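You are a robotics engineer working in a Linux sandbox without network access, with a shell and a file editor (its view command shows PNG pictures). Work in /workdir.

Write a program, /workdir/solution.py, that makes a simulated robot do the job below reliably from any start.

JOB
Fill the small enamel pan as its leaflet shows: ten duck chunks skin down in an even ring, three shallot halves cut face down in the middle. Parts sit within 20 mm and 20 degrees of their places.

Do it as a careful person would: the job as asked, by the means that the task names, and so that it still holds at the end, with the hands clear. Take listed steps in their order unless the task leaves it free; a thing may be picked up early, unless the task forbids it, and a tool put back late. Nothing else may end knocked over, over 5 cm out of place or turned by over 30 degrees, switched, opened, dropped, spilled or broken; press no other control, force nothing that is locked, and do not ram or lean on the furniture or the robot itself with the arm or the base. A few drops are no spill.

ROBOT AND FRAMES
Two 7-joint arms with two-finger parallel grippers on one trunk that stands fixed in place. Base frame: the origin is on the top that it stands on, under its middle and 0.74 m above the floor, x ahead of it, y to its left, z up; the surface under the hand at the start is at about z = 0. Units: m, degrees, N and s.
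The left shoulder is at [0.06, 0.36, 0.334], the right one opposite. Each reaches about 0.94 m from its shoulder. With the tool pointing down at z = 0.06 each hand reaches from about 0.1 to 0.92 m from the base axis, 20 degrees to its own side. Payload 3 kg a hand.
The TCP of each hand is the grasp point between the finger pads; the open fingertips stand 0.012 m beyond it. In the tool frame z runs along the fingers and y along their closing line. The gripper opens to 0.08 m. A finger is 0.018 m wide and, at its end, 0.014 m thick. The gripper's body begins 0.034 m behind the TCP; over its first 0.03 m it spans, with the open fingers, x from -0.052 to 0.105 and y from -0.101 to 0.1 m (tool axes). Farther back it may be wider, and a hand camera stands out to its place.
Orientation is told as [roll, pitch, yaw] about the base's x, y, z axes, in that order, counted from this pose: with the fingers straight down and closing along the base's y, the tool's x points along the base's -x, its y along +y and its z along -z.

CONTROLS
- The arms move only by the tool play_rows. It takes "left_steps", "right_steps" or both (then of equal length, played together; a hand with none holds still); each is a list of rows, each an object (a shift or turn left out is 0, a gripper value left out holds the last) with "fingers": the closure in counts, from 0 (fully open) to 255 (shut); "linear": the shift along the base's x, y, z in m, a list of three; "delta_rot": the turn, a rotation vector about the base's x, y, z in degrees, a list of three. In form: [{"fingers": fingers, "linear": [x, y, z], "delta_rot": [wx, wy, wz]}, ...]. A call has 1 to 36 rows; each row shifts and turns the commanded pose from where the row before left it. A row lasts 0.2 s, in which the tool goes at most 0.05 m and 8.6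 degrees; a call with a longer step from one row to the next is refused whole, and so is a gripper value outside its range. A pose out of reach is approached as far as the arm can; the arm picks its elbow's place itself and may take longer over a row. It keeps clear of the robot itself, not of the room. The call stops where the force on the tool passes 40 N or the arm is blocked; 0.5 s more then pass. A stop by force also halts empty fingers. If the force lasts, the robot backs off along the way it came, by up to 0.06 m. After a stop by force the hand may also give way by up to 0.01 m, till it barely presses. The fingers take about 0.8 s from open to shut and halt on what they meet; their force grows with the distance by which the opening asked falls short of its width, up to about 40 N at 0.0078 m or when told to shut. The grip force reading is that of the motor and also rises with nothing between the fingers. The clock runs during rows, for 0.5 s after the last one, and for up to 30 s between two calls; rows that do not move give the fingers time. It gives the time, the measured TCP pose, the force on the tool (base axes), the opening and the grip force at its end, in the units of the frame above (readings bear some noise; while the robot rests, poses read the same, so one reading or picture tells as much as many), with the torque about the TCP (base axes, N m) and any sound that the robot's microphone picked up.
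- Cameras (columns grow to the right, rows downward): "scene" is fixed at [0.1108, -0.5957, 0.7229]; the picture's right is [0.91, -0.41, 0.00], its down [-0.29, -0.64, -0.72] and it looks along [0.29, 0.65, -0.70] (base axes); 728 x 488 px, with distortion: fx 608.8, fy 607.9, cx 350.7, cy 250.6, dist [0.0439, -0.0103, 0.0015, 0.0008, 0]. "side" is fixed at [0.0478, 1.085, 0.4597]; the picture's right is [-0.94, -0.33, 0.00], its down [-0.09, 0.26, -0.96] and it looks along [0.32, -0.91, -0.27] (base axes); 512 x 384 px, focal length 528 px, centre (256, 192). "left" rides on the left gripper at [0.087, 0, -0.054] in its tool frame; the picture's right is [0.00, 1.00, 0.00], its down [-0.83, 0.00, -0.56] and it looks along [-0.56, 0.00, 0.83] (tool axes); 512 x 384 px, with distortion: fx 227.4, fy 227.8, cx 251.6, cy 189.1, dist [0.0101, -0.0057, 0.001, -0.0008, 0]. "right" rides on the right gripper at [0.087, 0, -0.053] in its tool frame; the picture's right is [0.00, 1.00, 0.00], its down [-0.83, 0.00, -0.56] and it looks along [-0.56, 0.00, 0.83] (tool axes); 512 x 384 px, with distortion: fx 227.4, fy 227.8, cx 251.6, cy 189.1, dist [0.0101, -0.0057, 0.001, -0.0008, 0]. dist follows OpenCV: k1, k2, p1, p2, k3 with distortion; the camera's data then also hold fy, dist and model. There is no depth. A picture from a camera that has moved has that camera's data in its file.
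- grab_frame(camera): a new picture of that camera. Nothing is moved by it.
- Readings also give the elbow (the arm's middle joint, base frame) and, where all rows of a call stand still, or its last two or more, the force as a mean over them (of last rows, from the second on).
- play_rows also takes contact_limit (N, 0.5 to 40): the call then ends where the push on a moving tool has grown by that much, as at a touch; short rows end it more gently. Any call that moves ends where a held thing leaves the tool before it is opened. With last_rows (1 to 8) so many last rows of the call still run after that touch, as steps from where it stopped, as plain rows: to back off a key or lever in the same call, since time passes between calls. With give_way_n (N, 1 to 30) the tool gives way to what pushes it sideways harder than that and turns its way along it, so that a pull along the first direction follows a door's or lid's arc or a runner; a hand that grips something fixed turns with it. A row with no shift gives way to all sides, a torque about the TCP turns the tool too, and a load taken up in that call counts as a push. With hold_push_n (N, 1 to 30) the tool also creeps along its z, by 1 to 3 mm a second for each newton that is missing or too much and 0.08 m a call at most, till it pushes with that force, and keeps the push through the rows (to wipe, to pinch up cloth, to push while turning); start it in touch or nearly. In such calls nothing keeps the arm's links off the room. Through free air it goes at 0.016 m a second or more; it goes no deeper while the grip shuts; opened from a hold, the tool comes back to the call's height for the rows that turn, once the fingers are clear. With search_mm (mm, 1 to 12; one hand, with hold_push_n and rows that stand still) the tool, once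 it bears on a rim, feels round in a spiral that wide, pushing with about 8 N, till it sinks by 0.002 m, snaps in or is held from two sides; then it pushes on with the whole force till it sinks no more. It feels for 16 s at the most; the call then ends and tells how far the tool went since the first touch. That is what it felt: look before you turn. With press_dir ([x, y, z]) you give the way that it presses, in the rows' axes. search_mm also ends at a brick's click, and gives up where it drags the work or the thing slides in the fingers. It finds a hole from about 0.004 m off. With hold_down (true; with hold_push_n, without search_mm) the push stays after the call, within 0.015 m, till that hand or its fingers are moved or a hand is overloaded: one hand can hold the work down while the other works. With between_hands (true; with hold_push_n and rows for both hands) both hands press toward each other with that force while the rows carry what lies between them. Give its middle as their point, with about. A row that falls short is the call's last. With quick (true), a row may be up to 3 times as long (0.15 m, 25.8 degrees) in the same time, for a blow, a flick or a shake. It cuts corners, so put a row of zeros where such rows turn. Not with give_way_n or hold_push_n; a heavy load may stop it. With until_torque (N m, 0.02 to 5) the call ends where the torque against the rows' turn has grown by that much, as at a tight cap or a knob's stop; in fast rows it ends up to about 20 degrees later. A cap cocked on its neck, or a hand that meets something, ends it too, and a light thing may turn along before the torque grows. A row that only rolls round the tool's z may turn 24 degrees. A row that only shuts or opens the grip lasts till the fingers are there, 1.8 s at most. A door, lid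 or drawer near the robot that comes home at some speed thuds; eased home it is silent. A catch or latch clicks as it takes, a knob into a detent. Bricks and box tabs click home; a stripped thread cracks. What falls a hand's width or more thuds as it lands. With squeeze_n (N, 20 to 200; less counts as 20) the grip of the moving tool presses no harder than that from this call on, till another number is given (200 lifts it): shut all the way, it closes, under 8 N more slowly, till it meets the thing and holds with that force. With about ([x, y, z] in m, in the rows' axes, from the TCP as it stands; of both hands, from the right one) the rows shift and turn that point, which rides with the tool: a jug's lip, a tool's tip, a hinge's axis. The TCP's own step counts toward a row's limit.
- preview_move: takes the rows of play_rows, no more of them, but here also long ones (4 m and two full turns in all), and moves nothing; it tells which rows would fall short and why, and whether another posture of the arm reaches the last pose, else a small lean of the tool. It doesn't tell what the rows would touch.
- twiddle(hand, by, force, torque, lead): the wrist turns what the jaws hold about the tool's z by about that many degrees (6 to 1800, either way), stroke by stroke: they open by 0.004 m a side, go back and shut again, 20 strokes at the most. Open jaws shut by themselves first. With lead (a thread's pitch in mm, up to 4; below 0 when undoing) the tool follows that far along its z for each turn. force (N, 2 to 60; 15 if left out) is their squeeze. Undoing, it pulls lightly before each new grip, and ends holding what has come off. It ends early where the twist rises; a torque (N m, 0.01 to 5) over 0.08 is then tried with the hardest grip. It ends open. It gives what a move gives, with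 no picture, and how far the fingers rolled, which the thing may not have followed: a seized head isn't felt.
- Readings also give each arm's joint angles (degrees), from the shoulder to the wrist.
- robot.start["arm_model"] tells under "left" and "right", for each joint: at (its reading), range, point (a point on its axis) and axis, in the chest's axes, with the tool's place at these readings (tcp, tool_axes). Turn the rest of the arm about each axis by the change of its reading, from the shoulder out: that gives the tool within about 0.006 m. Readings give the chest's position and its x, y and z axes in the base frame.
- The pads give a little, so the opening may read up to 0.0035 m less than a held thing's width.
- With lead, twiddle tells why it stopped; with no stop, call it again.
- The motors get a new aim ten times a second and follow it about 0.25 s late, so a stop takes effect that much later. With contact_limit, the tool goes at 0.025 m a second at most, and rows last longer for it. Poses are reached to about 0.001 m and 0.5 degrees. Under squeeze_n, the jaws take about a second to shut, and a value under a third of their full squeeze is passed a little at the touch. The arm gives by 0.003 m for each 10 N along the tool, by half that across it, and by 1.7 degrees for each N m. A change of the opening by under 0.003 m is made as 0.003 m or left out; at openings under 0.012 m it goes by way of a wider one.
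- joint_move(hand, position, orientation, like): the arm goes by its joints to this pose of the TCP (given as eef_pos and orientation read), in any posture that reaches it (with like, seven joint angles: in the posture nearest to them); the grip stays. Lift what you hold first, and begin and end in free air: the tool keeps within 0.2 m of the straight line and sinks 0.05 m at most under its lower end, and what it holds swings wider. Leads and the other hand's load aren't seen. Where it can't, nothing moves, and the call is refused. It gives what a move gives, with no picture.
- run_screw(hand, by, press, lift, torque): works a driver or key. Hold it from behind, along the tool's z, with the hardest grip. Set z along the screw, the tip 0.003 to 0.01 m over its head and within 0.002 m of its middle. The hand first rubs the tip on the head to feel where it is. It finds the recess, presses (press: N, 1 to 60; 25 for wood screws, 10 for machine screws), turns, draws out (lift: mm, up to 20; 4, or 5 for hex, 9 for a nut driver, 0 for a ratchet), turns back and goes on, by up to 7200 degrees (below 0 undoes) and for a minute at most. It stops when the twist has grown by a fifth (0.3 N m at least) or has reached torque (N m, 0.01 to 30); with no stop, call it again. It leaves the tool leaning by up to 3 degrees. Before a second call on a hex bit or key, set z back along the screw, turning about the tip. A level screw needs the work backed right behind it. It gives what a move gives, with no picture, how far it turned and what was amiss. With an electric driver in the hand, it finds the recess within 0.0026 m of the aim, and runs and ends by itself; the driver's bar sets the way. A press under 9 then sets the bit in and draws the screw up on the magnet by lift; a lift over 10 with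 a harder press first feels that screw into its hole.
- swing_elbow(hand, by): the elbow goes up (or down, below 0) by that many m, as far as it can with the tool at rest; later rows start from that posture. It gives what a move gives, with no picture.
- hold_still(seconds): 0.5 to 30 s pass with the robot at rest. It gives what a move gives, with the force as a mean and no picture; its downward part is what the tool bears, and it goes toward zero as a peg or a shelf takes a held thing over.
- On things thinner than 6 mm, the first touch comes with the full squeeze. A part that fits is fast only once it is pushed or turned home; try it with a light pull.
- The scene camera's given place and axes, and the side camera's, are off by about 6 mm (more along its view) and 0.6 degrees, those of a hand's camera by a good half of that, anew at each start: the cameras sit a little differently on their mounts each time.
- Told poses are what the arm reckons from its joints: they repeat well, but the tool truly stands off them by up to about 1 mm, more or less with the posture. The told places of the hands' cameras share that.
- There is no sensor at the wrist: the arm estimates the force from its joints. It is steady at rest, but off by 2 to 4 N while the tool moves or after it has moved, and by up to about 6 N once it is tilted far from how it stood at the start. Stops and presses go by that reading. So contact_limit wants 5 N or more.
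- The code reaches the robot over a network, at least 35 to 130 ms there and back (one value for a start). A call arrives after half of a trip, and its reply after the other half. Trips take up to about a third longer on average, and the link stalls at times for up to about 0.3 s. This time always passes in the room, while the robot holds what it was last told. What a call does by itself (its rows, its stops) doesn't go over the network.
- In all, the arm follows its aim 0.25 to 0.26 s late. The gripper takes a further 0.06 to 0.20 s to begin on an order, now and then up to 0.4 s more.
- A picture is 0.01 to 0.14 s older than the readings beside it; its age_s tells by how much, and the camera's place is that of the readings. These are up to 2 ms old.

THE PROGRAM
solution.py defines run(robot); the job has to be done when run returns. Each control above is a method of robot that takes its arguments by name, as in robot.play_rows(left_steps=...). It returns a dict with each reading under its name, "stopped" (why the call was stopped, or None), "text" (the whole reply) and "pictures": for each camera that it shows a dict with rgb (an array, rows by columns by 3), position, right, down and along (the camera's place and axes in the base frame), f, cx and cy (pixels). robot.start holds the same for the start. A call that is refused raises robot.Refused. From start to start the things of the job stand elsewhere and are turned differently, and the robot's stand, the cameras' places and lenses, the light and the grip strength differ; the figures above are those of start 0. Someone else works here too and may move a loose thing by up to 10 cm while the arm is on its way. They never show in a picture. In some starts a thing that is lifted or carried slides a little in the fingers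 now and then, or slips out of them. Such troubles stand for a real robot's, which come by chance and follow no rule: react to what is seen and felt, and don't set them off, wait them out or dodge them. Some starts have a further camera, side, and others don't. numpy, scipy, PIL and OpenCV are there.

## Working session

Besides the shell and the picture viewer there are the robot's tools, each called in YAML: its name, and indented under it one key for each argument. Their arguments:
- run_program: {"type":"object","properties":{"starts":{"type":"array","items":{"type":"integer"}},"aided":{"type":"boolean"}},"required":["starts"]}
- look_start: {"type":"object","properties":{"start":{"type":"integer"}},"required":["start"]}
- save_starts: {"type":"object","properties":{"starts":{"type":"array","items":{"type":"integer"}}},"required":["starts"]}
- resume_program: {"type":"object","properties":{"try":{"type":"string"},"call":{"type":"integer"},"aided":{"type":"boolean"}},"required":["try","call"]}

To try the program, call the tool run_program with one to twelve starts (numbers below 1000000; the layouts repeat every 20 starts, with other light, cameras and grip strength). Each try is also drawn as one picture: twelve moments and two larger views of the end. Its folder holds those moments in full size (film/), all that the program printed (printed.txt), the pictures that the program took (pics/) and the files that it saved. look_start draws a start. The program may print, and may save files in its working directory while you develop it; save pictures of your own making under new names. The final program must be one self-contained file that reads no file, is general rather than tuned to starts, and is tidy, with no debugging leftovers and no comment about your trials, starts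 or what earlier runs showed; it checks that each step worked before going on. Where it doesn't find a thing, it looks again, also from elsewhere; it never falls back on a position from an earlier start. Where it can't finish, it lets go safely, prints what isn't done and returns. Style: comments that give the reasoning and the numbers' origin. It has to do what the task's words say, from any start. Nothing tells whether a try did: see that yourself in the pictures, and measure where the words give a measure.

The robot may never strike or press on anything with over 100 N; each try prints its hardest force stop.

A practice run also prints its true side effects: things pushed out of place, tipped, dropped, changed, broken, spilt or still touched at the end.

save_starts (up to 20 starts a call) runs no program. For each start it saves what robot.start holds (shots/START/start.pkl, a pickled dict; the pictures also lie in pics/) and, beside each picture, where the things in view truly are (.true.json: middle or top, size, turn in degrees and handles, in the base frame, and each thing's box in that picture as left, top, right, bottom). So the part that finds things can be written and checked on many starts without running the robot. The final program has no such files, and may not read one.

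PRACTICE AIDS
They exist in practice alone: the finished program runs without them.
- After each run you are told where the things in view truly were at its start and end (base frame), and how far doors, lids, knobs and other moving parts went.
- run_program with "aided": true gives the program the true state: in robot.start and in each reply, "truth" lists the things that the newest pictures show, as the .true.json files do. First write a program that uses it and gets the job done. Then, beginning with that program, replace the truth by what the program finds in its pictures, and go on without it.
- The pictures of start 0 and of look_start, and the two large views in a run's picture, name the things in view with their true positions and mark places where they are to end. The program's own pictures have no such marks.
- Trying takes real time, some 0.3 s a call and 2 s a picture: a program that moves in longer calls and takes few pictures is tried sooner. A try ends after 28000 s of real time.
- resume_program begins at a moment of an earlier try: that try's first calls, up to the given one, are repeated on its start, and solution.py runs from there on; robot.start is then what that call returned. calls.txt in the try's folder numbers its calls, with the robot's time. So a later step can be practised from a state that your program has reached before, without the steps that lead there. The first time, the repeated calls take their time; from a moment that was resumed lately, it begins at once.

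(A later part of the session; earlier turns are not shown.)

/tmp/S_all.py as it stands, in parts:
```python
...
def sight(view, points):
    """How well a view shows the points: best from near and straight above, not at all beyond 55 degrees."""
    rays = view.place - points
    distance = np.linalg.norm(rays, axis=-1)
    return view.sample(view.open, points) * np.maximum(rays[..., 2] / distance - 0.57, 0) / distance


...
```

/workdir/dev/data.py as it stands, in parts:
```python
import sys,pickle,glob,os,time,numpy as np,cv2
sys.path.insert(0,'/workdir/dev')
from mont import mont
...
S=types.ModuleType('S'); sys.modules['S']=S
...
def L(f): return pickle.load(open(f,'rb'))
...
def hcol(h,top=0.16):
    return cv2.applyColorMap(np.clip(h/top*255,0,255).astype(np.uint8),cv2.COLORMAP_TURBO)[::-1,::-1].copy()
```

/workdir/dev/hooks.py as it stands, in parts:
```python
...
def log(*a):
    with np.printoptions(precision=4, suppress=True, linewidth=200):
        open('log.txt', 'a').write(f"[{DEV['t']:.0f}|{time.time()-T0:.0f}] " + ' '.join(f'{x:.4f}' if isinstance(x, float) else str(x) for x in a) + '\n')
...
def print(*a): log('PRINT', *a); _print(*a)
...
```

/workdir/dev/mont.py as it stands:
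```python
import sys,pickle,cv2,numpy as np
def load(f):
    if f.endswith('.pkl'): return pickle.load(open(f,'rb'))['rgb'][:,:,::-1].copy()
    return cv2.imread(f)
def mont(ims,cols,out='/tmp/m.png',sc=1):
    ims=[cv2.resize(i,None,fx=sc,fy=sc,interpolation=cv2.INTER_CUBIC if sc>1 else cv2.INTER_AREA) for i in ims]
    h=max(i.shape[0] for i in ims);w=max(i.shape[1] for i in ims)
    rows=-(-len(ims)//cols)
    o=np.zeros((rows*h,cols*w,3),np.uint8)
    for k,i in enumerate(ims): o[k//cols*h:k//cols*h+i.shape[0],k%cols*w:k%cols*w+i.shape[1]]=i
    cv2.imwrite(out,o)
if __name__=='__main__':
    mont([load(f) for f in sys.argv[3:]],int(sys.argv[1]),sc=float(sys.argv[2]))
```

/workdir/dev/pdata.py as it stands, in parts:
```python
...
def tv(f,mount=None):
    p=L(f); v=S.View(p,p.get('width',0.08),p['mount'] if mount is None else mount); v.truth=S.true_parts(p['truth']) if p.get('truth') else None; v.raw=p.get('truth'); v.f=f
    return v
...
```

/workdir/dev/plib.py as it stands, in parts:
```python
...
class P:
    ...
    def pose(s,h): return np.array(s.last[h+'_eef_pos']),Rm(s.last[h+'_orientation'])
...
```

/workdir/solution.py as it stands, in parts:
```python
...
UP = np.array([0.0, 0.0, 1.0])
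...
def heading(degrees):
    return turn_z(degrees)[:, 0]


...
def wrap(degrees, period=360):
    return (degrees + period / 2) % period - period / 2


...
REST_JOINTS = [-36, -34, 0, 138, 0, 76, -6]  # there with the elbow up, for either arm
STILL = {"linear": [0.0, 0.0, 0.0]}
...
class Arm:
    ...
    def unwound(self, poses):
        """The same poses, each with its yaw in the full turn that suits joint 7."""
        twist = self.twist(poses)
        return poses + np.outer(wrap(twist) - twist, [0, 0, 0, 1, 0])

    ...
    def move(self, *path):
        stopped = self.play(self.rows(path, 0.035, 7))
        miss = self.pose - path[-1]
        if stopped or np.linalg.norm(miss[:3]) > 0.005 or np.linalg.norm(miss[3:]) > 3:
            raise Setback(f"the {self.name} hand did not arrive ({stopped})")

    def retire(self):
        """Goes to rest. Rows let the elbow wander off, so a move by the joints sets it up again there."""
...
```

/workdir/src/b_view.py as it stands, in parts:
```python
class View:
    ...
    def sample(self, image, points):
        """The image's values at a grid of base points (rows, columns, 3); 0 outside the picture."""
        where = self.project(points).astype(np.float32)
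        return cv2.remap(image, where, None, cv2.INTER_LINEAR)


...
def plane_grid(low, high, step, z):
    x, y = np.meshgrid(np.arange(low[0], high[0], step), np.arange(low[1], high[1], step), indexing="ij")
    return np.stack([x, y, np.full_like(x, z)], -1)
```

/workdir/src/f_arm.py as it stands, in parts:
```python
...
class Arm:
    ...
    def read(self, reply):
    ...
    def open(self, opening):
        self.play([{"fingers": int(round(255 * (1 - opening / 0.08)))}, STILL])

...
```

View /workdir/runs/012_start1/film.png

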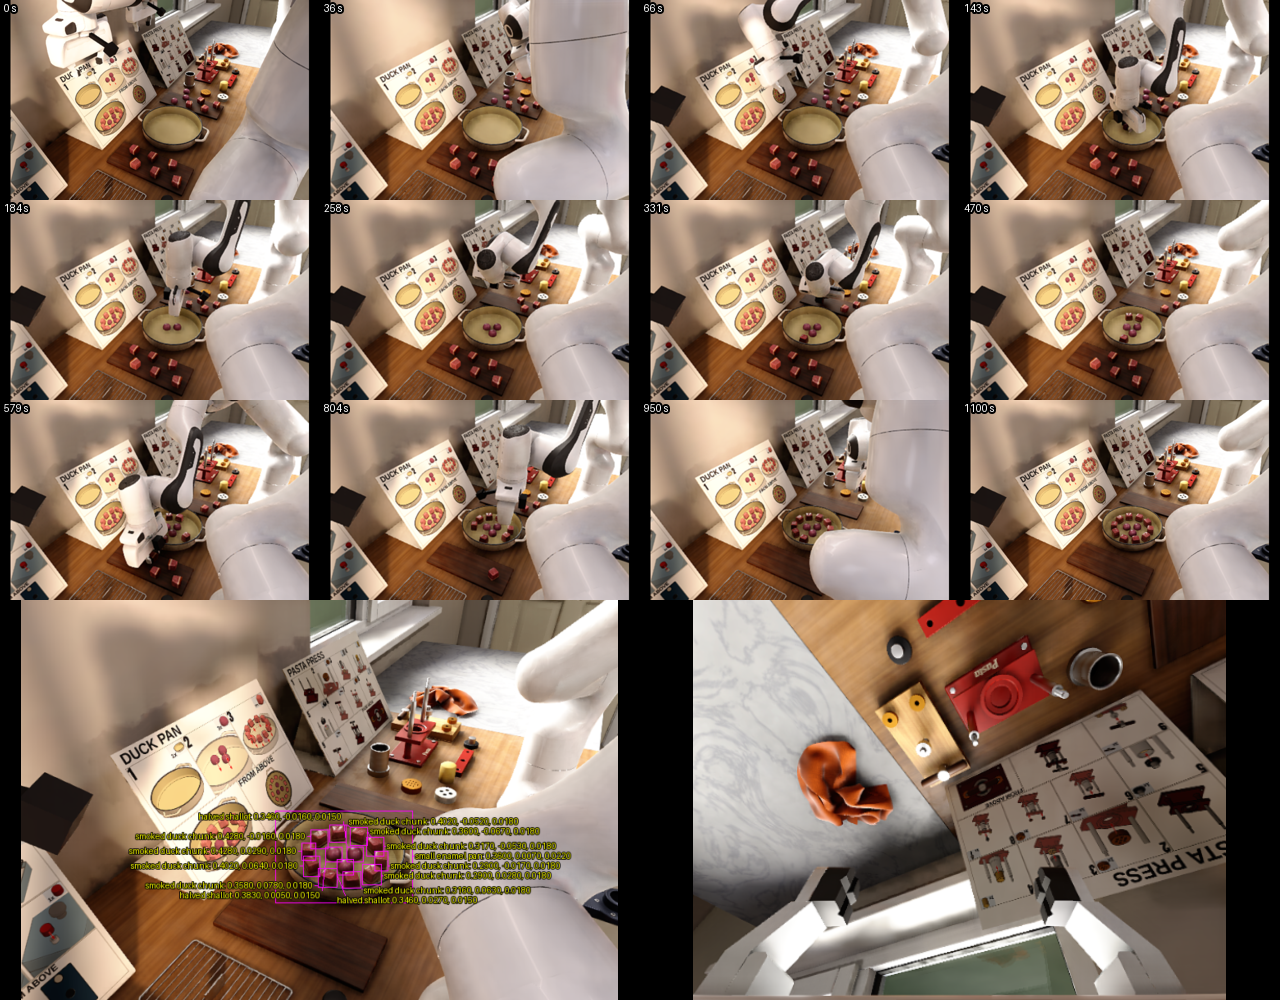

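```bash
cd /workdir && ls runs/003_start0 runs/004_start0 runs/005_start0 runs/002_start1 | tr '\n' ' ' | cut -c1-900; ls /tmp/*.png pics | tr '\n' ' '
```

```text
runs/002_start1: pics  runs/003_start0: a0.pkl a1.pkl a2.pkl a3.pkl a4.pkl a5.pkl a6.pkl a7.pkl a8.pkl a9.pkl b0.pkl b1.pkl b2.pkl b3.pkl calls.txt film film.png pics printed.txt solution.py  runs/004_start0: a0.pkl a1.pkl a2.pkl a3.pkl a4.pkl a5.pkl a6.pkl calls.txt film film.png g0.pkl g100.pkl g150.pkl g200.pkl g230.pkl g255.pkl g50.pkl pics printed.txt solution.py  runs/005_start0: calls.txt film film.png g0.pkl g1.pkl h0.pkl h1.pkl l0.pkl l1.pkl m0.pkl m1.pkl n0.pkl n1.pkl o0.pkl o1.pkl p0.pkl p1.pkl pics printed.txt solution.py 
/tmp/hh1.png /tmp/hh16.png /tmp/m.png /tmp/m1.png  pics: 
```

```bash
cd /workdir && python3 - <<'E'
import sys; sys.path.insert(0,'/workdir/dev')
from data import *
ims=[]
for f in sorted(glob.glob('runs/003_start0/[ab]*.pkl')):
    p=L(f); im=p['rgb'][:,:,::-1].copy(); cv2.putText(im,f[-6:-4],(3,24),0,1,(0,255,0),2); ims.append(im)
mont(ims,5,'/tmp/m.png',0.5)
E
```

```text
(no output)
```

View /tmp/m.png

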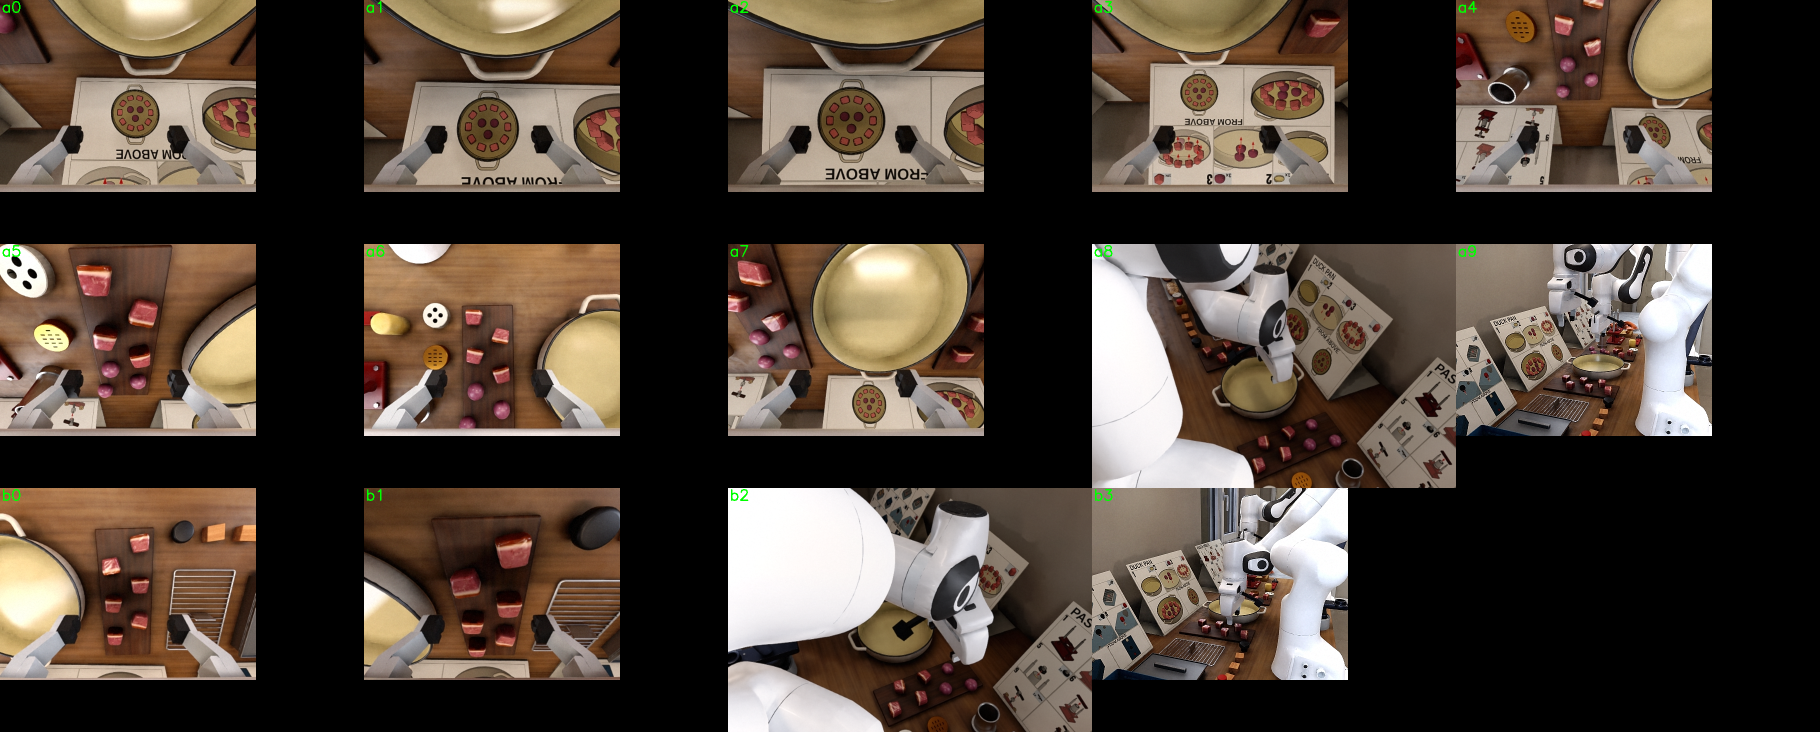

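```bash
cd /workdir && python3 - <<'E'
import sys; sys.path.insert(0,'/workdir/dev')
from pdata import *
p=L('runs/003_start0/a2.pkl'); a=cv2.resize(p['rgb'][140:360,137:357,::-1][::-1,::-1],(560,560),interpolation=cv2.INTER_CUBIC)
vs=[tv(f'runs/012_start1/v{n:03d}.pkl') for n in range(83,107)]
c=np.array([.36,.007,.02]); v=max(vs,key=lambda v:S.sight(v,c[None,None])[0,0])
b=v.sample(v.rgb,c+S.plane_grid((-.17,-.17),(.17,.17),.34/560,0))[::-1,::-1,::-1]
mont([a,b[:560,:560].copy()],2)
E
```

```text
(no output)
```

View /tmp/m.png

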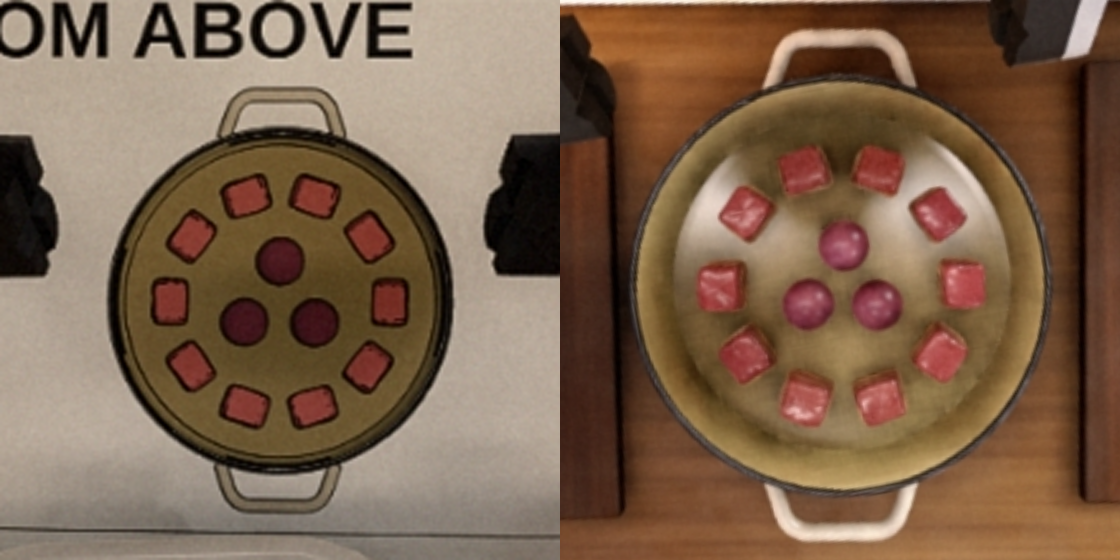

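```bash
cd /workdir && df -h . | tail -1; du -sh runs runs/012_start1; ls runs/012_start1 | grep -v '^v' | tr '\n' ' '; tail -3 runs/012_start1/calls.txt | cut -c1-200; cat > dev/sum.sh <<'E'
for d in "$@"; do echo "== $d: $(grep -c PLAN.v $d/log.txt) plans, $(grep -c unreach $d/log.txt) unreachable, lowest elbow $(grep -o 'elbow 0.[0-9]*' $d/log.txt | sort | head -1)"
python3 - $d <<'P'
import sys,re
L=open(sys.argv[1]+'/log.txt').read().splitlines()
for l in L:
    s=False
    if any(k in l for k in ('PRINT','STOP','SOUND','NONE','KIND','refused')): s=True
    if 'SURVEY' in l:
        m=re.search(r'm (\[.*?\])',l); ms=eval(m.group(1)); es=eval(l[m.end():].strip() or '[]')
        bad=[e for e in es if 'KIND' in e or max(map(abs,eval(e.split(']')[0]+']')))>3 or int(e.split(']')[1].split()[0])>8]
        print(l[:m.start()],'min m',min(ms,default=0),bad)
    if 'PLAN v' in l and float(re.search(r'cost (\S+)',l).group(1))>(0.9 if 'pan0' in l else 0.2): s=True
    if 'PLAN v' in l and 'tip0 pan0' in l: s=True
    if ' see ' in l:
        if float(re.search(r' m(\S+)',l).group(1))<1.6: s=True
        m=re.search(r'ERR (\[.*?\]) (\d+)',l)
        if m and (max(map(abs,eval(m.group(1))))>3 or int(m.group(2))>10): s=True
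        m=re.search(r'(\[[-\d, ]*\]) (\[[-\d, ]*\])',l)
        if max(map(abs,eval(m.group(1))))>6 or max(map(abs,eval(m.group(2))))>14: s=True
    if ' lower ' in l and float(l.split()[2])>0.004: s=True
    if s: print(l[:230])
P
done
E
sh dev/sum.sh runs/012_start1
```

```text
/dev/vda        252G  2.2G   79G   3% /
715M	runs
calls.txt film film.png log.txt pics printed.txt scene024.pkl scene107.pkl solution.py 558 1097.4 s play_rows
559 1098.5 s joint_move
560 1100.0 s play_rows
== runs/012_start1: 23 plans, 4 unreachable, lowest elbow elbow 0.37
[83|72] SURVEY v24 [0.359  0.0058] 0.5000 13 {'shallot': 3, 'chunk': 10}  min m 2.5 []
[1064|584] SURVEY v107 [0.3586 0.0059] 0.5000 13 {}  min m 2.0 []
```

run_program:
  starts: [24,28,31,36]
  aided: true

```text
start 24: the program ran to its end; ended at 1365 s after 873 calls; force stops 0; side effects: none; picture: runs/013_start24/film.png
truly, at the start (base frame, m): small enamel pan middle [0.362, -0.008, 0.022], turned -89.0 degrees; smoked duck chunk middle [0.175, 0.211, 0.022], turned 103.0 degrees; smoked duck chunk middle [0.216, 0.162, 0.022], turned -77.0 degrees; smoked duck chunk middle [0.249, 0.217, 0.022], turned 95.0 degrees; smoked duck chunk middle [0.29, 0.168, 0.022], turned 89.0 degrees; smoked duck chunk middle [0.322, 0.223, 0.022], turned -98.0 degrees; smoked duck chunk middle [0.363, 0.174, 0.022], turned 91.0 degrees; smoked duck chunk middle [0.249, -0.226, 0.022], turned 87.0 degrees; smoked duck chunk middle [0.286, -0.174, 0.022], turned -103.0 degrees; smoked duck chunk middle [0.323, -0.226, 0.022], turned 77.0 degrees; smoked duck chunk middle [0.36, -0.174, 0.022], turned 104.0 degrees; halved shallot middle [0.397, -0.226, 0.02], turned 90.0 degrees; halved shallot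 middle [0.434, -0.174, 0.02], turned 140.0 degrees; halved shallot middle [0.466, -0.295, 0.01], turned 90.0 degrees; pasta press leaflet middle [0.619, -0.49, 0.133], turned -90.0 degrees; press barrel middle [0.435, -0.36, 0.038], turned -90.0 degrees
truly, at the end (base frame, m): small enamel pan middle [0.362, -0.008, 0.022], turned -89.0 degrees; smoked duck chunk middle [0.175, 0.211, 0.022], turned 103.0 degrees; smoked duck chunk middle [0.294, 0.013, 0.018], turned -108.0 degrees; smoked duck chunk middle [0.432, -0.031, 0.018], turned -107.0 degrees; smoked duck chunk middle [0.404, 0.051, 0.018], turned -35.0 degrees; smoked duck chunk middle [0.405, -0.066, 0.018], turned -143.0 degrees; smoked duck chunk middle [0.319, 0.05, 0.018], turned 37.0 degrees; smoked duck chunk middle [0.431, 0.017, 0.018], turned 108.0 degrees; smoked duck chunk middle [0.362, 0.065, 0.018], turned 1.0 degrees; smoked duck chunk middle [0.364, -0.081, 0.018], turned 2.0 degrees; smoked duck chunk middle [0.295, -0.033, 0.018], turned -71.0 degrees; halved shallot middle [0.348, 0.013, 0.015], turned 91.0 degrees; halved shallot middle [0.385, -0.008, 0.015], turned 140.0 degrees; halved shallot middle [0.35, -0.03, 0.015], turned -163.0 degrees; lid thermometer middle [0.231, 0.581, 0.033], turned -90.0 degrees; vent cap middle [0.231, 0.541, 0.049], turned 90.0 degrees
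Not done: 1 of the 10 chunk places in the pan are not seen to be filled.

start 28: the program ran to its end; ended at 765 s after 439 calls; force stops 0; side effects: none; picture: runs/013_start28/film.png
truly, at the start (base frame, m): small enamel pan middle [0.362, 0.105, 0.022], turned -89.0 degrees; smoked duck chunk middle [0.214, 0.332, 0.022], turned 98.0 degrees; smoked duck chunk middle [0.25, 0.279, 0.022], turned -82.0 degrees; smoked duck chunk middle [0.288, 0.331, 0.022], turned 90.0 degrees; smoked duck chunk middle [0.324, 0.278, 0.022], turned 83.0 degrees; smoked duck chunk middle [0.362, 0.33, 0.022], turned -103.0 degrees; smoked duck chunk middle [0.398, 0.277, 0.022], turned 86.0 degrees; smoked duck chunk middle [0.218, -0.138, 0.022], turned 86.0 degrees; smoked duck chunk middle [0.257, -0.088, 0.022], turned -104.0 degrees; smoked duck chunk middle [0.292, -0.141, 0.022], turned 76.0 degrees; smoked duck chunk middle [0.331, -0.09, 0.022], turned 102.0 degrees; halved shallot middle [0.366, -0.143, 0.02], turned 88.0 degrees; halved shallot middle [0.405, -0.092, 0.02], turned 138.0 degrees; halved shallot middle [0.44, -0.183, 0.016], turned 82.0 degrees; duck pan leaflet middle [0.631, 0.071, 0.133], turned -92.0 degrees; pasta press leaflet middle [0.619, -0.39, 0.133], turned -90.0 degrees
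truly, at the end (base frame, m): small enamel pan middle [0.362, 0.105, 0.022], turned -89.0 degrees; smoked duck chunk middle [0.214, 0.332, 0.022], turned 98.0 degrees; smoked duck chunk middle [0.253, 0.278, 0.022], turned -79.0 degrees; smoked duck chunk middle [0.293, 0.126, 0.018], turned 73.0 degrees; smoked duck chunk middle [0.363, 0.034, 0.018], turned 1.0 degrees; smoked duck chunk middle [0.362, 0.33, 0.022], turned -103.0 degrees; smoked duck chunk middle [0.319, 0.046, 0.018], turned 145.0 degrees; smoked duck chunk middle [0.362, 0.178, 0.018], turned 1.0 degrees; smoked duck chunk middle [0.431, 0.083, 0.018], turned -108.0 degrees; smoked duck chunk middle [0.403, 0.046, 0.018], turned 36.0 degrees; smoked duck chunk middle [0.319, 0.164, 0.018], turned 37.0 degrees; halved shallot middle [0.384, 0.106, 0.015], turned 44.0 degrees; halved shallot middle [0.351, 0.128, 0.015], turned 139.0 degrees; halved shallot middle [0.349, 0.087, 0.015], turned 81.0 degrees; narrow walnut board middle [0.325, 0.304, 0.005], turned -91.0 degrees; lid knob middle [0.233, 0.398, 0.014], turned 90.0 degrees
Looking again: the right hand did not arrive (None).
Looking again: the right hand did not arrive (None).
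Looking again: the right hand did not arrive (None).
Looking again: the right hand did not arrive (None).
Looking again: the right hand did not arrive (None).
Looking again: the right hand did not arrive (None).
Looking again: the right hand did not arrive (None).
Looking again: the right hand did not arrive (None).
Looking again: the right hand did not arrive (None).
Looking again: the right hand did not arrive (None).
Looking again: the right hand did not arrive (None).
Looking again: the right hand did not arrive (None).
Looking again: the right hand did not arrive (None).
Looking again: the right hand did not arrive (None).
Not done: the right hand did not arrive (None).
Not done: 3 of the 10 chunk places in the pan are not seen to be filled.

start 31: the program ran to its end; ended at 1396 s after 939 calls; force stops 0; side effects: none; picture: runs/013_start31/film.png
truly, at the start (base frame, m): small enamel pan middle [0.31, 0.0, 0.022], turned -90.0 degrees; smoked duck chunk middle [0.18, 0.228, 0.022], turned 97.0 degrees; smoked duck chunk middle [0.215, 0.175, 0.022], turned -83.0 degrees; smoked duck chunk middle [0.254, 0.226, 0.022], turned 89.0 degrees; smoked duck chunk middle [0.289, 0.173, 0.022], turned 82.0 degrees; smoked duck chunk middle [0.328, 0.224, 0.022], turned -104.0 degrees; smoked duck chunk middle [0.363, 0.171, 0.022], turned 85.0 degrees; smoked duck chunk middle [0.199, -0.22, 0.022], turned 86.0 degrees; smoked duck chunk middle [0.237, -0.169, 0.022], turned -104.0 degrees; smoked duck chunk middle [0.272, -0.222, 0.022], turned 76.0 degrees; smoked duck chunk middle [0.311, -0.171, 0.022], turned 103.0 degrees; halved shallot middle [0.329, -0.234, 0.02], turned 31.0 degrees; halved shallot middle [0.385, -0.172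, 0.02], turned 139.0 degrees; halved shallot middle [0.414, -0.282, 0.01], turned -46.0 degrees; duck pan leaflet middle [0.584, -0.04, 0.133], turned -91.0 degrees; wire smoker grid middle [0.347, 0.362, 0.015], turned -90.0 degrees
truly, at the end (base frame, m): small enamel pan middle [0.31, 0.0, 0.022], turned -90.0 degrees; smoked duck chunk middle [0.18, 0.228, 0.022], turned 97.0 degrees; smoked duck chunk middle [0.241, 0.022, 0.018], turned -108.0 degrees; smoked duck chunk middle [0.27, 0.061, 0.018], turned 36.0 degrees; smoked duck chunk middle [0.311, 0.074, 0.018], turned -180.0 degrees; smoked duck chunk middle [0.352, -0.058, 0.018], turned -144.0 degrees; smoked duck chunk middle [0.309, -0.072, 0.018], turned -180.0 degrees; smoked duck chunk middle [0.379, 0.024, 0.018], turned 108.0 degrees; smoked duck chunk middle [0.378, -0.022, 0.018], turned -108.0 degrees; smoked duck chunk middle [0.267, -0.058, 0.018], turned 144.0 degrees; smoked duck chunk middle [0.351, 0.06, 0.018], turned 144.0 degrees; halved shallot middle [0.297, -0.022, 0.015], turned 31.0 degrees; halved shallot middle [0.334, 0.0, 0.015], turned 138.0 degrees; halved shallot middle [0.299, 0.02, 0.015], turned 149.0 degrees; duck smoker leaflet middle [0.579, 0.6, 0.133], turned -90.0 degrees; pasta press leaflet middle [0.569, -0.49, 0.133], turned -90.0 degrees
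Looking again: a chunk is no longer where it was.
Not done: 1 of the 10 chunk places in the pan are not seen to be filled.

start 36: the program ran to its end; ended at 1571 s after 974 calls; force stops 0; side effects: none; picture: runs/013_start36/film.png
truly, at the start (base frame, m): small enamel pan middle [0.36, 0.1, 0.022], turned -90.0 degrees; smoked duck chunk middle [0.235, 0.318, 0.022], turned 102.0 degrees; smoked duck chunk middle [0.276, 0.269, 0.022], turned -78.0 degrees; smoked duck chunk middle [0.309, 0.323, 0.022], turned 94.0 degrees; smoked duck chunk middle [0.349, 0.274, 0.022], turned 88.0 degrees; smoked duck chunk middle [0.383, 0.328, 0.022], turned -99.0 degrees; smoked duck chunk middle [0.423, 0.278, 0.022], turned 91.0 degrees; smoked duck chunk middle [0.235, -0.125, 0.022], turned 85.0 degrees; smoked duck chunk middle [0.275, -0.074, 0.022], turned -105.0 degrees; smoked duck chunk middle [0.309, -0.128, 0.022], turned 75.0 degrees; smoked duck chunk middle [0.349, -0.077, 0.022], turned 102.0 degrees; halved shallot middle [0.383, -0.131, 0.02], turned 88.0 degrees; halved shallot middle [0.441, -0.077, 0.02], turned -95.0 degrees; halved shallot middle [0.524, -0.146, 0.01], turned 180.0 degrees; wire smoker grid middle [0.397, 0.462, 0.015], turned -90.0 degrees; narrow walnut board middle [0.348, 0.3, 0.005], turned -86.0 degrees
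truly, at the end (base frame, m): small enamel pan middle [0.36, 0.1, 0.022], turned -90.0 degrees; smoked duck chunk middle [0.235, 0.318, 0.022], turned 102.0 degrees; smoked duck chunk middle [0.402, 0.039, 0.018], turned -144.0 degrees; smoked duck chunk middle [0.43, 0.121, 0.018], turned 109.0 degrees; smoked duck chunk middle [0.359, 0.171, 0.018], turned 0.0 degrees; smoked duck chunk middle [0.292, 0.074, 0.018], turned -72.0 degrees; smoked duck chunk middle [0.431, 0.077, 0.018], turned 72.0 degrees; smoked duck chunk middle [0.317, 0.157, 0.018], turned 37.0 degrees; smoked duck chunk middle [0.291, 0.119, 0.018], turned -107.0 degrees; smoked duck chunk middle [0.404, 0.157, 0.018], turned -37.0 degrees; smoked duck chunk middle [0.358, 0.025, 0.018], turned -1.0 degrees; halved shallot middle [0.346, 0.12, 0.015], turned 87.0 degrees; halved shallot middle [0.384, 0.098, 0.015], turned -95.0 degrees; halved shallot middle [0.347, 0.075, 0.015], turned -135.0 degrees; vent cap middle [0.231, 0.641, 0.049], turned 90.0 degrees; drip guard middle [0.397, 0.612, 0.019], turned -90.0 degrees
Looking again: a chunk is no longer where it was.
Looking again: a chunk is no longer where it was.
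Not done: 1 of the 10 chunk places in the pan are not seen to be filled.
```

```bash
cd /workdir; sh dev/sum.sh runs/013_start{24,28,31,36} | uniq -f1 | cut -c1-200; for s in 24 31 36; do echo; grep unreach runs/013_start$s/log.txt | tail -12 | head -5 | cut -c1-230; done; grep -B6 -m1 PRINT runs/013_start28/log.txt | cut -c1-250
```

```text
== runs/013_start24: 21 plans, 111 unreachable, lowest elbow elbow 0.40
[81|122] SURVEY v24 [ 0.3626 -0.0075] 1.0000 13 {'shallot': 3, 'chunk': 10}  min m 2.3 []
[196|166] PLAN v30 right chunk tip1 pan0 cost 1.35 open 0.045 [364, 175, 28, 184, -20] [4, 10, 83] -> [388, 227, 30, 140, 44] [5, 6, 75] [0.   0.01] elbow 0.57
[228|186] PLAN v32 right chunk tip1 pan0 cost 1.38 open 0.045 [324, -226, 28, 166, -24] [3, 17, 89] -> [433, -205, 30, 100, 40] [5, 8, 45] [0. 0.] elbow 0.44
[278|209] PLAN v34 right chunk tip1 pan0 cost 1.42 open 0.045 [291, 169, 28, 180, -24] [3, 8, 81] -> [312, 171, 30, 40, 40] [4, 7, 45] [0.   0.04] elbow 0.54
[313|229] PLAN v36 right chunk tip1 pan0 cost 1.33 open 0.045 [216, 162, 28, 14, -16] [4, 21, 54] -> [215, 166, 30, -20, 48] [3, 8, 56] [0.   0.04] elbow 0.44
[361|263] PLAN v38 left chunk tip-1 pan0 cost 1.36 open 0.045 [249, -226, 28, -4, 36] [3, 10, 75] -> [317, -210, 30, 0, -28] [4, 15, 86] [0.   0.01] elbow 0.53
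[396|282] PLAN v40 left shallot tip0 pan1 cost 1.46 open 0.040 [464, -291, 18, -240, 24] [-1, 12, 41] -> [350, -30, 26, -134, 12] [7, 12, 101] [0.08 0.  ] elbow 0.45
[858|546] PLAN v73 right chunk tip1 pan0 cost 1.25 open 0.038 [360, -174, 28, 194, -20] [1, 8, 86] -> [382, -185, 30, -40, 44] [5, 12, 25] [0. 0.] elbow 0.53
[1021|696] SURVEY v102 [ 0.3626 -0.0077] 1.0000 13 {'chunk': 1}  min m 1.8 []
[1147|824] SURVEY v126 [ 0.3625 -0.0076] 1.0000 13 {'chunk': 1}  min m 1.7 []
[1287|988] SURVEY v150 [ 0.3627 -0.0076] 1.0000 13 {'chunk': 1}  min m 1.7 []
[1365|1063] PRINT Not done: 1 of the 10 chunk places in the pan are not seen to be filled.
== runs/013_start28: 18 plans, 13 unreachable, lowest elbow elbow 0.39
[82|124] SURVEY v24 [0.3623 0.1055] 0.5000 13 {'shallot': 3, 'chunk': 10}  min m 2.6 ['[1, 3, 4] 0']
[160|151]   see v27 OK shallot [-2, 0, 0] [0, 0, 0] m2.6 ERR [-1, 3, 4] 0
[177|158]   lower 0.0088 [-0.4, 1.4, -0.2] 0.0301 touch [75, 32, -16, 128, 21, 22, -4]
[632|414] PLAN v63 right chunk tip1 pan0 cost 1.17 open 0.045 [289, 331, 28, 180, -16] [4, 14, 93] -> [431, -107, 30, 120, 48] [5, 9, 36] [0.48 0.  ] elbow 0.58
[709|466] PLAN v68 right chunk tip0 pan0 cost 1.51 open 0.040 [250, 280, 31, 96, 0] [5, 30, 64] -> [252, 280, 31, 100, 0] [9, 29, 68] [0. 0.] elbow 0.55
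[743|484] PRINT Looking again: the right hand did not arrive (None).
[765|497] PRINT Not done: the right hand did not arrive (None).
[765|497] PRINT Not done: 3 of the 10 chunk places in the pan are not seen to be filled.
== runs/013_start31: 22 plans, 116 unreachable, lowest elbow elbow 0.37
[79|121] SURVEY v24 [0.3099 0.    ] 0.0000 13 {'shallot': 3, 'chunk': 10}  min m 2.3 []
[192|162] PLAN v30 left shallot tip0 pan1 cost 0.52 open 0.047 [412, -280, 17, -60, -20] [3, 4, 56] -> [300, 19, 22, -225, -20] [3, 10, 79] [0. 0.] elbow 0.55
[792|526] PLAN v73 right chunk tip1 pan0 cost 1.49 open 0.045 [327, 224, 28, -16, -16] [4, 0, 75] -> [313, 224, 30, 0, 48] [5, 7, 59] [0.   0.04] elbow 0.55
[801|531]   see v73 NONE chunk [-13, -16, 1] [39, -88, 62] m-0.8 ERR [-13, 31, 1] 107
[801|531] PRINT Looking again: a chunk is no longer where it was.
[881|607] SURVEY v98 [ 0.3098 -0.0001] 0.0000 13 {'chunk': 2}  min m 2.0 []
[1087|775] SURVEY v127 [ 0.3098 -0.    ] 0.0000 13 {'chunk': 1}  min m 1.6 []
[1205|923] SURVEY v151 [0.3098 0.    ] 0.0000 13 {'chunk': 1}  min m 1.8 []
[1330|1054] SURVEY v175 [ 0.3098 -0.    ] 0.0000 13 {'chunk': 1}  min m 1.8 []
[1396|1114] PRINT Not done: 1 of the 10 chunk places in the pan are not seen to be filled.
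== runs/013_start36: 23 plans, 103 unreachable, lowest elbow elbow 0.40
[82|114] SURVEY v24 [0.3603 0.0982] 0.0000 13 {'shallot': 3, 'chunk': 10}  min m 2.2 []
[196|157] PLAN v30 right chunk tip1 pan0 cost 1.34 open 0.045 [309, -128, 28, 164, -16] [4, 21, 94] -> [395, -121, 30, 60, 48] [5, 8, 37] [0. 0.] elbow 0.53
[230|176] PLAN v32 right chunk tip1 pan0 cost 1.38 open 0.045 [348, -78, 28, 190, -20] [4, 8, 82] -> [335, -121, 30, 100, 44] [5, 7, 48] [0. 0.] elbow 0.54
[265|193] PLAN v34 right shallot tip0 pan1 cost 1.38 open 0.040 [521, -147, 17, 0, -12] [-1, 7, 36] -> [347, 76, 23, 45, -6] [6, 10, 100] [0.16 0.  ] elbow 0.58
[720|437]   see v65 NONE shallot [6, 2, -3] [0, 0, 0] m2.5 ERR [5, 1, -3] 0 KIND
[720|437] PRINT Looking again: a chunk is no longer where it was.
[793|511] SURVEY v90 [0.3602 0.0981] 0.0000 13 {'chunk': 4}  min m 1.9 []
[832|525] PLAN v90 left chunk tip0 pan1 cost 0.47 open 0.038 [435, 329, 32, -10, 4] [6, 30, 20] -> [429, 121, 28, -72, 2] [5, 16, 78] [0.58 0.  ] elbow 0.56
[837|527]   see v90 NONE shallot [5, 0, -3] [0, 0, 0] m2.5 ERR [4, -1, -3] 0 KIND
[837|527] PRINT Looking again: a chunk is no longer where it was.
[909|600] SURVEY v115 [0.3602 0.098 ] 0.0000 13 {'chunk': 4}  min m 2.0 []
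[992|638] PLAN v118 right chunk tip1 pan0 cost 1.03 open 0.045 [383, 326, 28, -10, -20] [4, 9, 84] -> [396, -87, 30, -40, 44] [5, 12, 21] [0.4 0. ] elbow 0.59
[1088|691] PLAN v123 right chunk tip1 pan0 cost 1.47 open 0.045 [310, 322, 28, 184, -16] [4, 18, 93] -> [359, 296, 30, 160, 48] [5, 8, 30] [0.61 0.29] elbow 0.56
[1250|852] SURVEY v152 [0.3599 0.0981] -0.5000 13 {'chunk': 1}  min m 2.1 []
[1381|990] SURVEY v176 [0.3603 0.0981] 0.0000 13 {'chunk': 1}  min m 1.7 []
[1508|1107] SURVEY v200 [0.3603 0.0981] 0.0000 13 {'chunk': 1}  min m 1.7 []
[1571|1155] PRINT Not done: 1 of the 10 chunk places in the pan are not seen to be filled.

[1350|1037]   unreachable [175, 211, 28, 194, -16] [228, 171, 30, 40, 48] right hand would fall short: row 5, 6, 7, 8, 9 (row 5: the arm would meet the robot's body; short by 0.012 m and 3.0 degrees; another posture of the arm rea
[1350|1038]   unreachable [175, 211, 28, 194, -16] [175, 211, 28, 194, -16] right hand would fall short: row 5, 6, 7 (row 5: the arm would meet the robot's body; short by 0.012 m and 3.0 degrees; no clear posture reaches the last 
[1350|1041]   unreachable [175, 211, 28, 14, 48] [247, 180, 30, 20, -16] right hand would fall short: row 5, 6, 9 (row 5: the arm would meet the other arm; short by 0.014 m and 1.0 degrees; another posture of the arm reaches the l
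[1350|1042]   unreachable [175, 211, 28, 14, 48] [175, 211, 28, 14, 48] right hand would fall short: row 5, 6 (row 5: the arm would meet the other arm; short by 0.014 m and 1.0 degrees; another posture of the arm reaches the last 
[1350|1046]   unreachable [175, 211, 31, 104, -20] [238, 210, 30, 140, -20] right hand would fall short: row 5 (row 5: the arm would meet the other arm; short by 0.005 m and 1.0 degrees; another posture of the arm reaches the last

[1379|1093]   unreachable [180, 228, 31, 96, 16] [252, 196, 31, 100, 16] right hand would fall short: row 6, 7, 8, 9, 10, 11 (row 6: the arm would meet the other arm; short by 0.018 m and 3.0 degrees; another posture of the arm re
[1379|1093]   unreachable [180, 228, 31, 96, 16] [180, 228, 31, 96, 16] right hand would fall short: row 6, 7, 8, 9 (row 6: the arm would meet the other arm; short by 0.018 m and 3.0 degrees; no clear posture reaches the last pose
[1379|1096]   unreachable [180, 228, 31, 6, -12] [252, 196, 31, 0, -12] right hand would fall short: row 6, 7, 8, 9, 10, 11 (row 6: the arm would meet the other arm; short by 0.043 m and 2.0 degrees; another posture of the arm rea
[1379|1097]   unreachable [180, 228, 31, 6, -12] [180, 228, 31, 6, -12] right hand would fall short: row 6, 7, 8, 9 (row 6: the arm would meet the other arm; short by 0.043 m and 2.0 degrees; no clear posture reaches the last pose
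[1379|1100]   unreachable [180, 228, 28, 186, -28] [247, 184, 30, 160, 36] right hand would fall short: row 6, 10, 12, 13 (row 6: the arm would meet the other arm; short by 0.016 m and 4.0 degrees; another posture of the arm reach

[1558|1139]   unreachable [235, 317, 28, 10, 36] [410, 283, 30, -140, -28] left hand would fall short: row 3, 4, 8, 9 (row 3: the arm would meet the robot's body; short by 0.108 m and 6.0 degrees; another posture of the arm reache
[1558|1139]   unreachable [235, 317, 28, 10, 36] [235, 317, 28, 10, 36] left hand would fall short: row 3, 4 (row 3: the arm would meet the robot's body; short by 0.108 m and 6.0 degrees; another posture of the arm reaches the las
[1558|1141]   unreachable [235, 317, 31, -80, 28] [420, 308, 31, -80, 28] left hand would fall short: row 3, 4, 5, 6, 7, 8 (row 3: joint 2, 4 at its end (1 is at the shoulder); short by 0.045 m and 15.0 degrees; another posture of
[1558|1141]   unreachable [235, 317, 31, -80, 28] [235, 317, 31, -80, 28] left hand would fall short: row 3, 4, 5, 6 (row 3: joint 2, 4 at its end (1 is at the shoulder); short by 0.045 m and 15.0 degrees; no clear posture reaches
[1558|1144]   unreachable [235, 317, 28, -170, -28] [421, 303, 30, -80, 36] left hand would fall short: row 4, 5, 6, 7, 8, 9, 10, 11, 12 (row 4: the arm would meet the robot's body; short by 0.051 m and 26.0 degrees; another postu
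[709|466] PLAN v68 right chunk tip0 pan0 cost 1.51 open 0.040 [250, 280, 31, 96, 0] [5, 30, 64] -> [252, 280, 31, 100, 0] [9, 29, 68] [0. 0.] elbow 0.55
[719|469]   see v68 OK chunk [0, 1, 0] [0, 0, 0] m2.9 ERR [0, 2, 0] 2
[726|472]   lower 0.0002 [-0.7, 0.8, 0.9] 0.0403  [41, 55, 37, 95, -44, 46, 2]
[727|473]   shut 0.0242 [41, 55, 37, 95, -44, 46, 2]
[735|478]   lower 0.0008 [-0.1, 1.2, 1.6] 0.0242  [41, 55, 37, 95, -43, 46, -2]
[739|481]   see v69 OK chunk [0, -1, 0] [0, 0, 0] m3.0 ERR [-1, 1, 0] 1
[743|484] PRINT Looking again: the right hand did not arrive (None).
```

```bash
cd /workdir && grep -A8 'PLAN v68' runs/013_start28/log.txt | tail -3 | cut -c1-200; grep unreach runs/013_start28/log.txt | awk 'NR%2==1' | sed 's/hand would fall short//' | cut -c10-170; sed -n '385,402p' runs/013_start28/calls.txt | tr '\n' ';'; ls runs/013_start28/film; python3 - <<'E'
import sys; sys.path.insert(0,'/workdir/dev')
from data import *
fs=sorted(glob.glob('runs/013_start28/film/*'))
a=cv2.imread(fs[11]); b=cv2.imread(fs[10])
h=[hcol(L(f'runs/013_start{s}/scene024.pkl')['clutter'],0.28) for s in (28,24)]
mont([a,b]+h,2)
E
```

```text
[743|484] PRINT Looking again: the right hand did not arrive (None).
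[744|485] PRINT Looking again: the right hand did not arrive (None).
[746|486] PRINT Looking again: the right hand did not arrive (None).
   unreachable [219, -138, 28, 174, -28] [347, -93, 30, 120, 36] right : row 11 (row 11: the arm would meet the robot's body; short by 0.0 m and 6.0 degrees; ano
   unreachable [250, 280, 28, 6, -16] [250, 280, 28, 6, -16] right : row 7, 8 (row 7: the arm would meet the other arm; short by 0.0 m and 7.0 degrees; no clear 
   unreachable [289, 331, 28, -180, -20] [289, 331, 28, -180, -20] left : row 4, 5 (row 4: joint 4, 7 at its end (1 is at the shoulder); short by 0.036 m and 9.0
   unreachable [215, 332, 28, 188, -16] [215, 332, 28, 188, -16] right : row 6, 7 (row 6: the arm would meet the other arm; short by 0.068 m and 15.0 degrees; an
   unreachable [250, 280, 28, 6, -20] [250, 280, 28, 6, -20] right : row 7, 8 (row 7: the arm would meet the other arm; short by 0.0 m and 11.0 degrees; no clear
   unreachable [250, 280, 28, 6, -16] [250, 280, 28, 6, -16] right : row 6, 7 (row 6: the arm would meet the other arm; short by 0.0 m and 7.0 degrees; no clear 
   unreachable [215, 332, 28, 188, -16] [215, 332, 28, 188, -16] right : row 5, 6 (row 5: the arm would meet the other arm; short by 0.07 m and 16.0 degrees; ano
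385 709.4 s play_rows;386 709.5 s preview_move;387 709.7 s preview_move;388 709.8 s preview_move;389 709.9 s preview_move;390 711.1 s preview_move;391 711.2 s preview_move;392 711.3 s preview_move;393 711.4 s preview_move;394 712.2 s preview_move;395 719.1 s play_rows;396 719.3 s grab_frame;397 720.9 s play_rows;398 721.9 s play_rows;399 723.7 s play_rows;400 725.5 s play_rows;401 727.3 s play_rows;402 729.8 s play_rows;00_0s.png
01_22s.png
02_55s.png
03_78s.png
04_146s.png
05_193s.png
06_259s.png
07_322s.png
08_405s.png
09_510s.png
10_629s.png
11_765s.png
```

View /tmp/m.png

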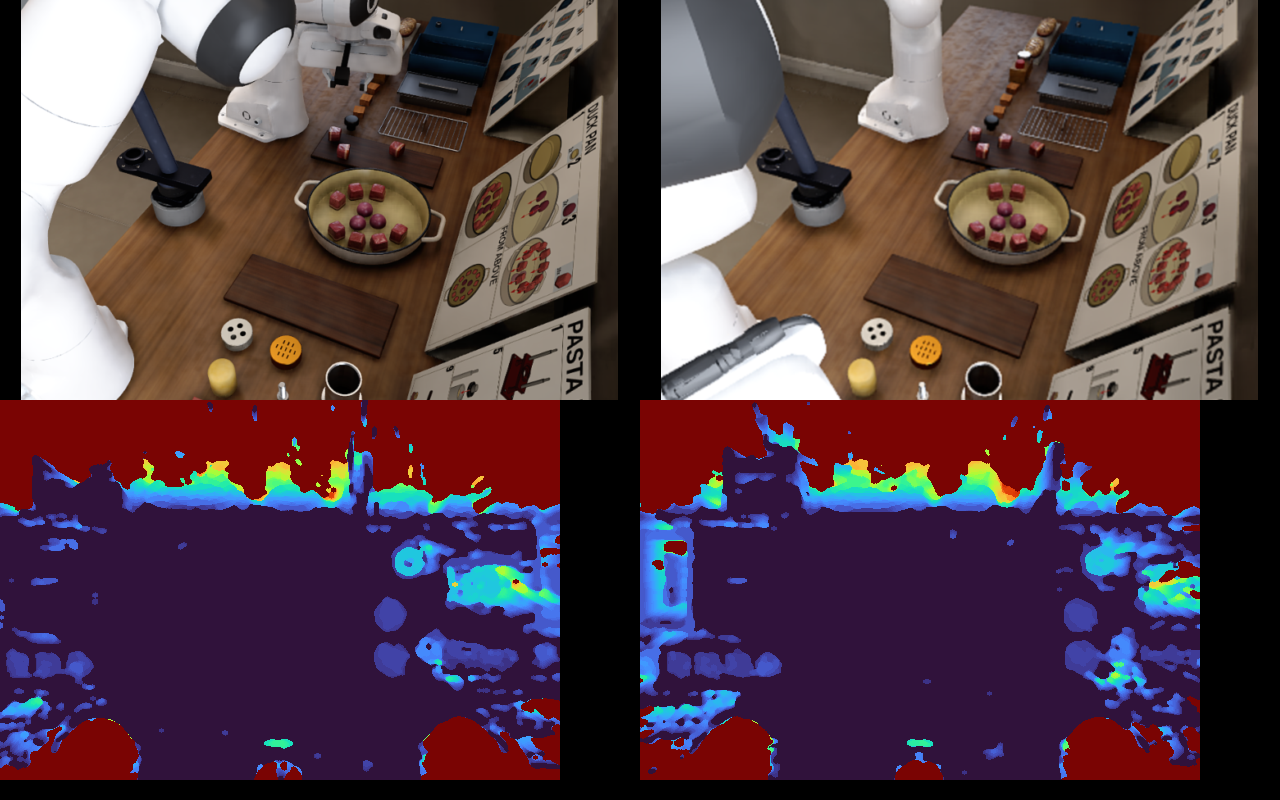

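```bash
cd /workdir && cat > dev/base_probe.py <<'E'

import re
def sweep(arm, yaw, pitch, az, z=0.028):
    rs = np.arange(0.33, 0.10, -0.008)
    base = np.array([0.06, 0.36, 0]); poses = np.array([[*(base + r * heading(az) + z * UP), yaw, pitch] for r in rs])
    poses[:, 3] = arm.unwound(poses[12:13])[0, 3]
    first = [r for r in arm.rows([poses[0] * [1, 1, 0, 1, 0] + [0, 0, .15, 0, 0], poses[0]], 0.5, 60) if r is not STILL]
    rows = first + [{'linear': d[:3].tolist()} for d in np.diff(poses, axis=0)]
    t = arm.robot.preview_move(**{arm.name + '_steps': rows[:36]})['text']
    m = re.search(r'\(row (\d+): ([^;]*)', t)
    if not m: return 0.1, 'ok', poses[0, 3]
    k = int(m.group(1)) - len(first)
    return (rs[k - 1] if k > 0 else 0.4), m.group(2).replace('the arm would meet the ', '').replace(' at its end (1 is at the shoulder)', ''), poses[0, 3]
def run(robot):
    L, R = Arm(robot, 'left'), Arm(robot, 'right'); L.retire(); R.retire(); out = []
    O = [(y, p) for y in (0, 180) for p in (-28, -16, 0, 16, 36, 48)] + [(y, p) for y in (90, -90) for p in (-28, 0, 28)]
    L.move(np.array([0.38, 0.2, 0.3, -45, 0]))
    for az in (-50, -15):
        for y, p in O: out.append(('own', 0, az, y, p, 0.028, *sweep(L, y, p, az)))
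    L.retire()
    R.move(np.array([0.36, 0.05, 0.3, 80, 0]))
    for a in (36, 60, 90, 120):
        L.move(np.array([0.06 + 0.37 * np.cos(np.radians(a)), 0.36 + 0.37 * np.sin(np.radians(a)), 0.42, a - 6, 0]))
        L.read(robot.joint_move(hand='left', position=L.pose[:3].tolist(), orientation=[0, 0, wrap(a - 6)], like=[-a] + REST_JOINTS[1:]))
        log(a, L.reply['left_joint angles'], L.reply['left_elbow'])
        for az in (-50, -15):
            for y, p in O: out.append(('cross', a, az, y, p, 0.028, *sweep(R, y, p, az)))
            for z in (0.1, 0.2, 0.3):
                for y in (0, 90, 180): out.append(('cross', a, az, y, 0, z, *sweep(R, y, 0, az, z)))
    pickle.dump(out, open('sweeps.pkl', 'wb'))
E
cat src/*.py dev/hooks.py dev/base_probe.py > solution.py
```

```text
(no output)
```

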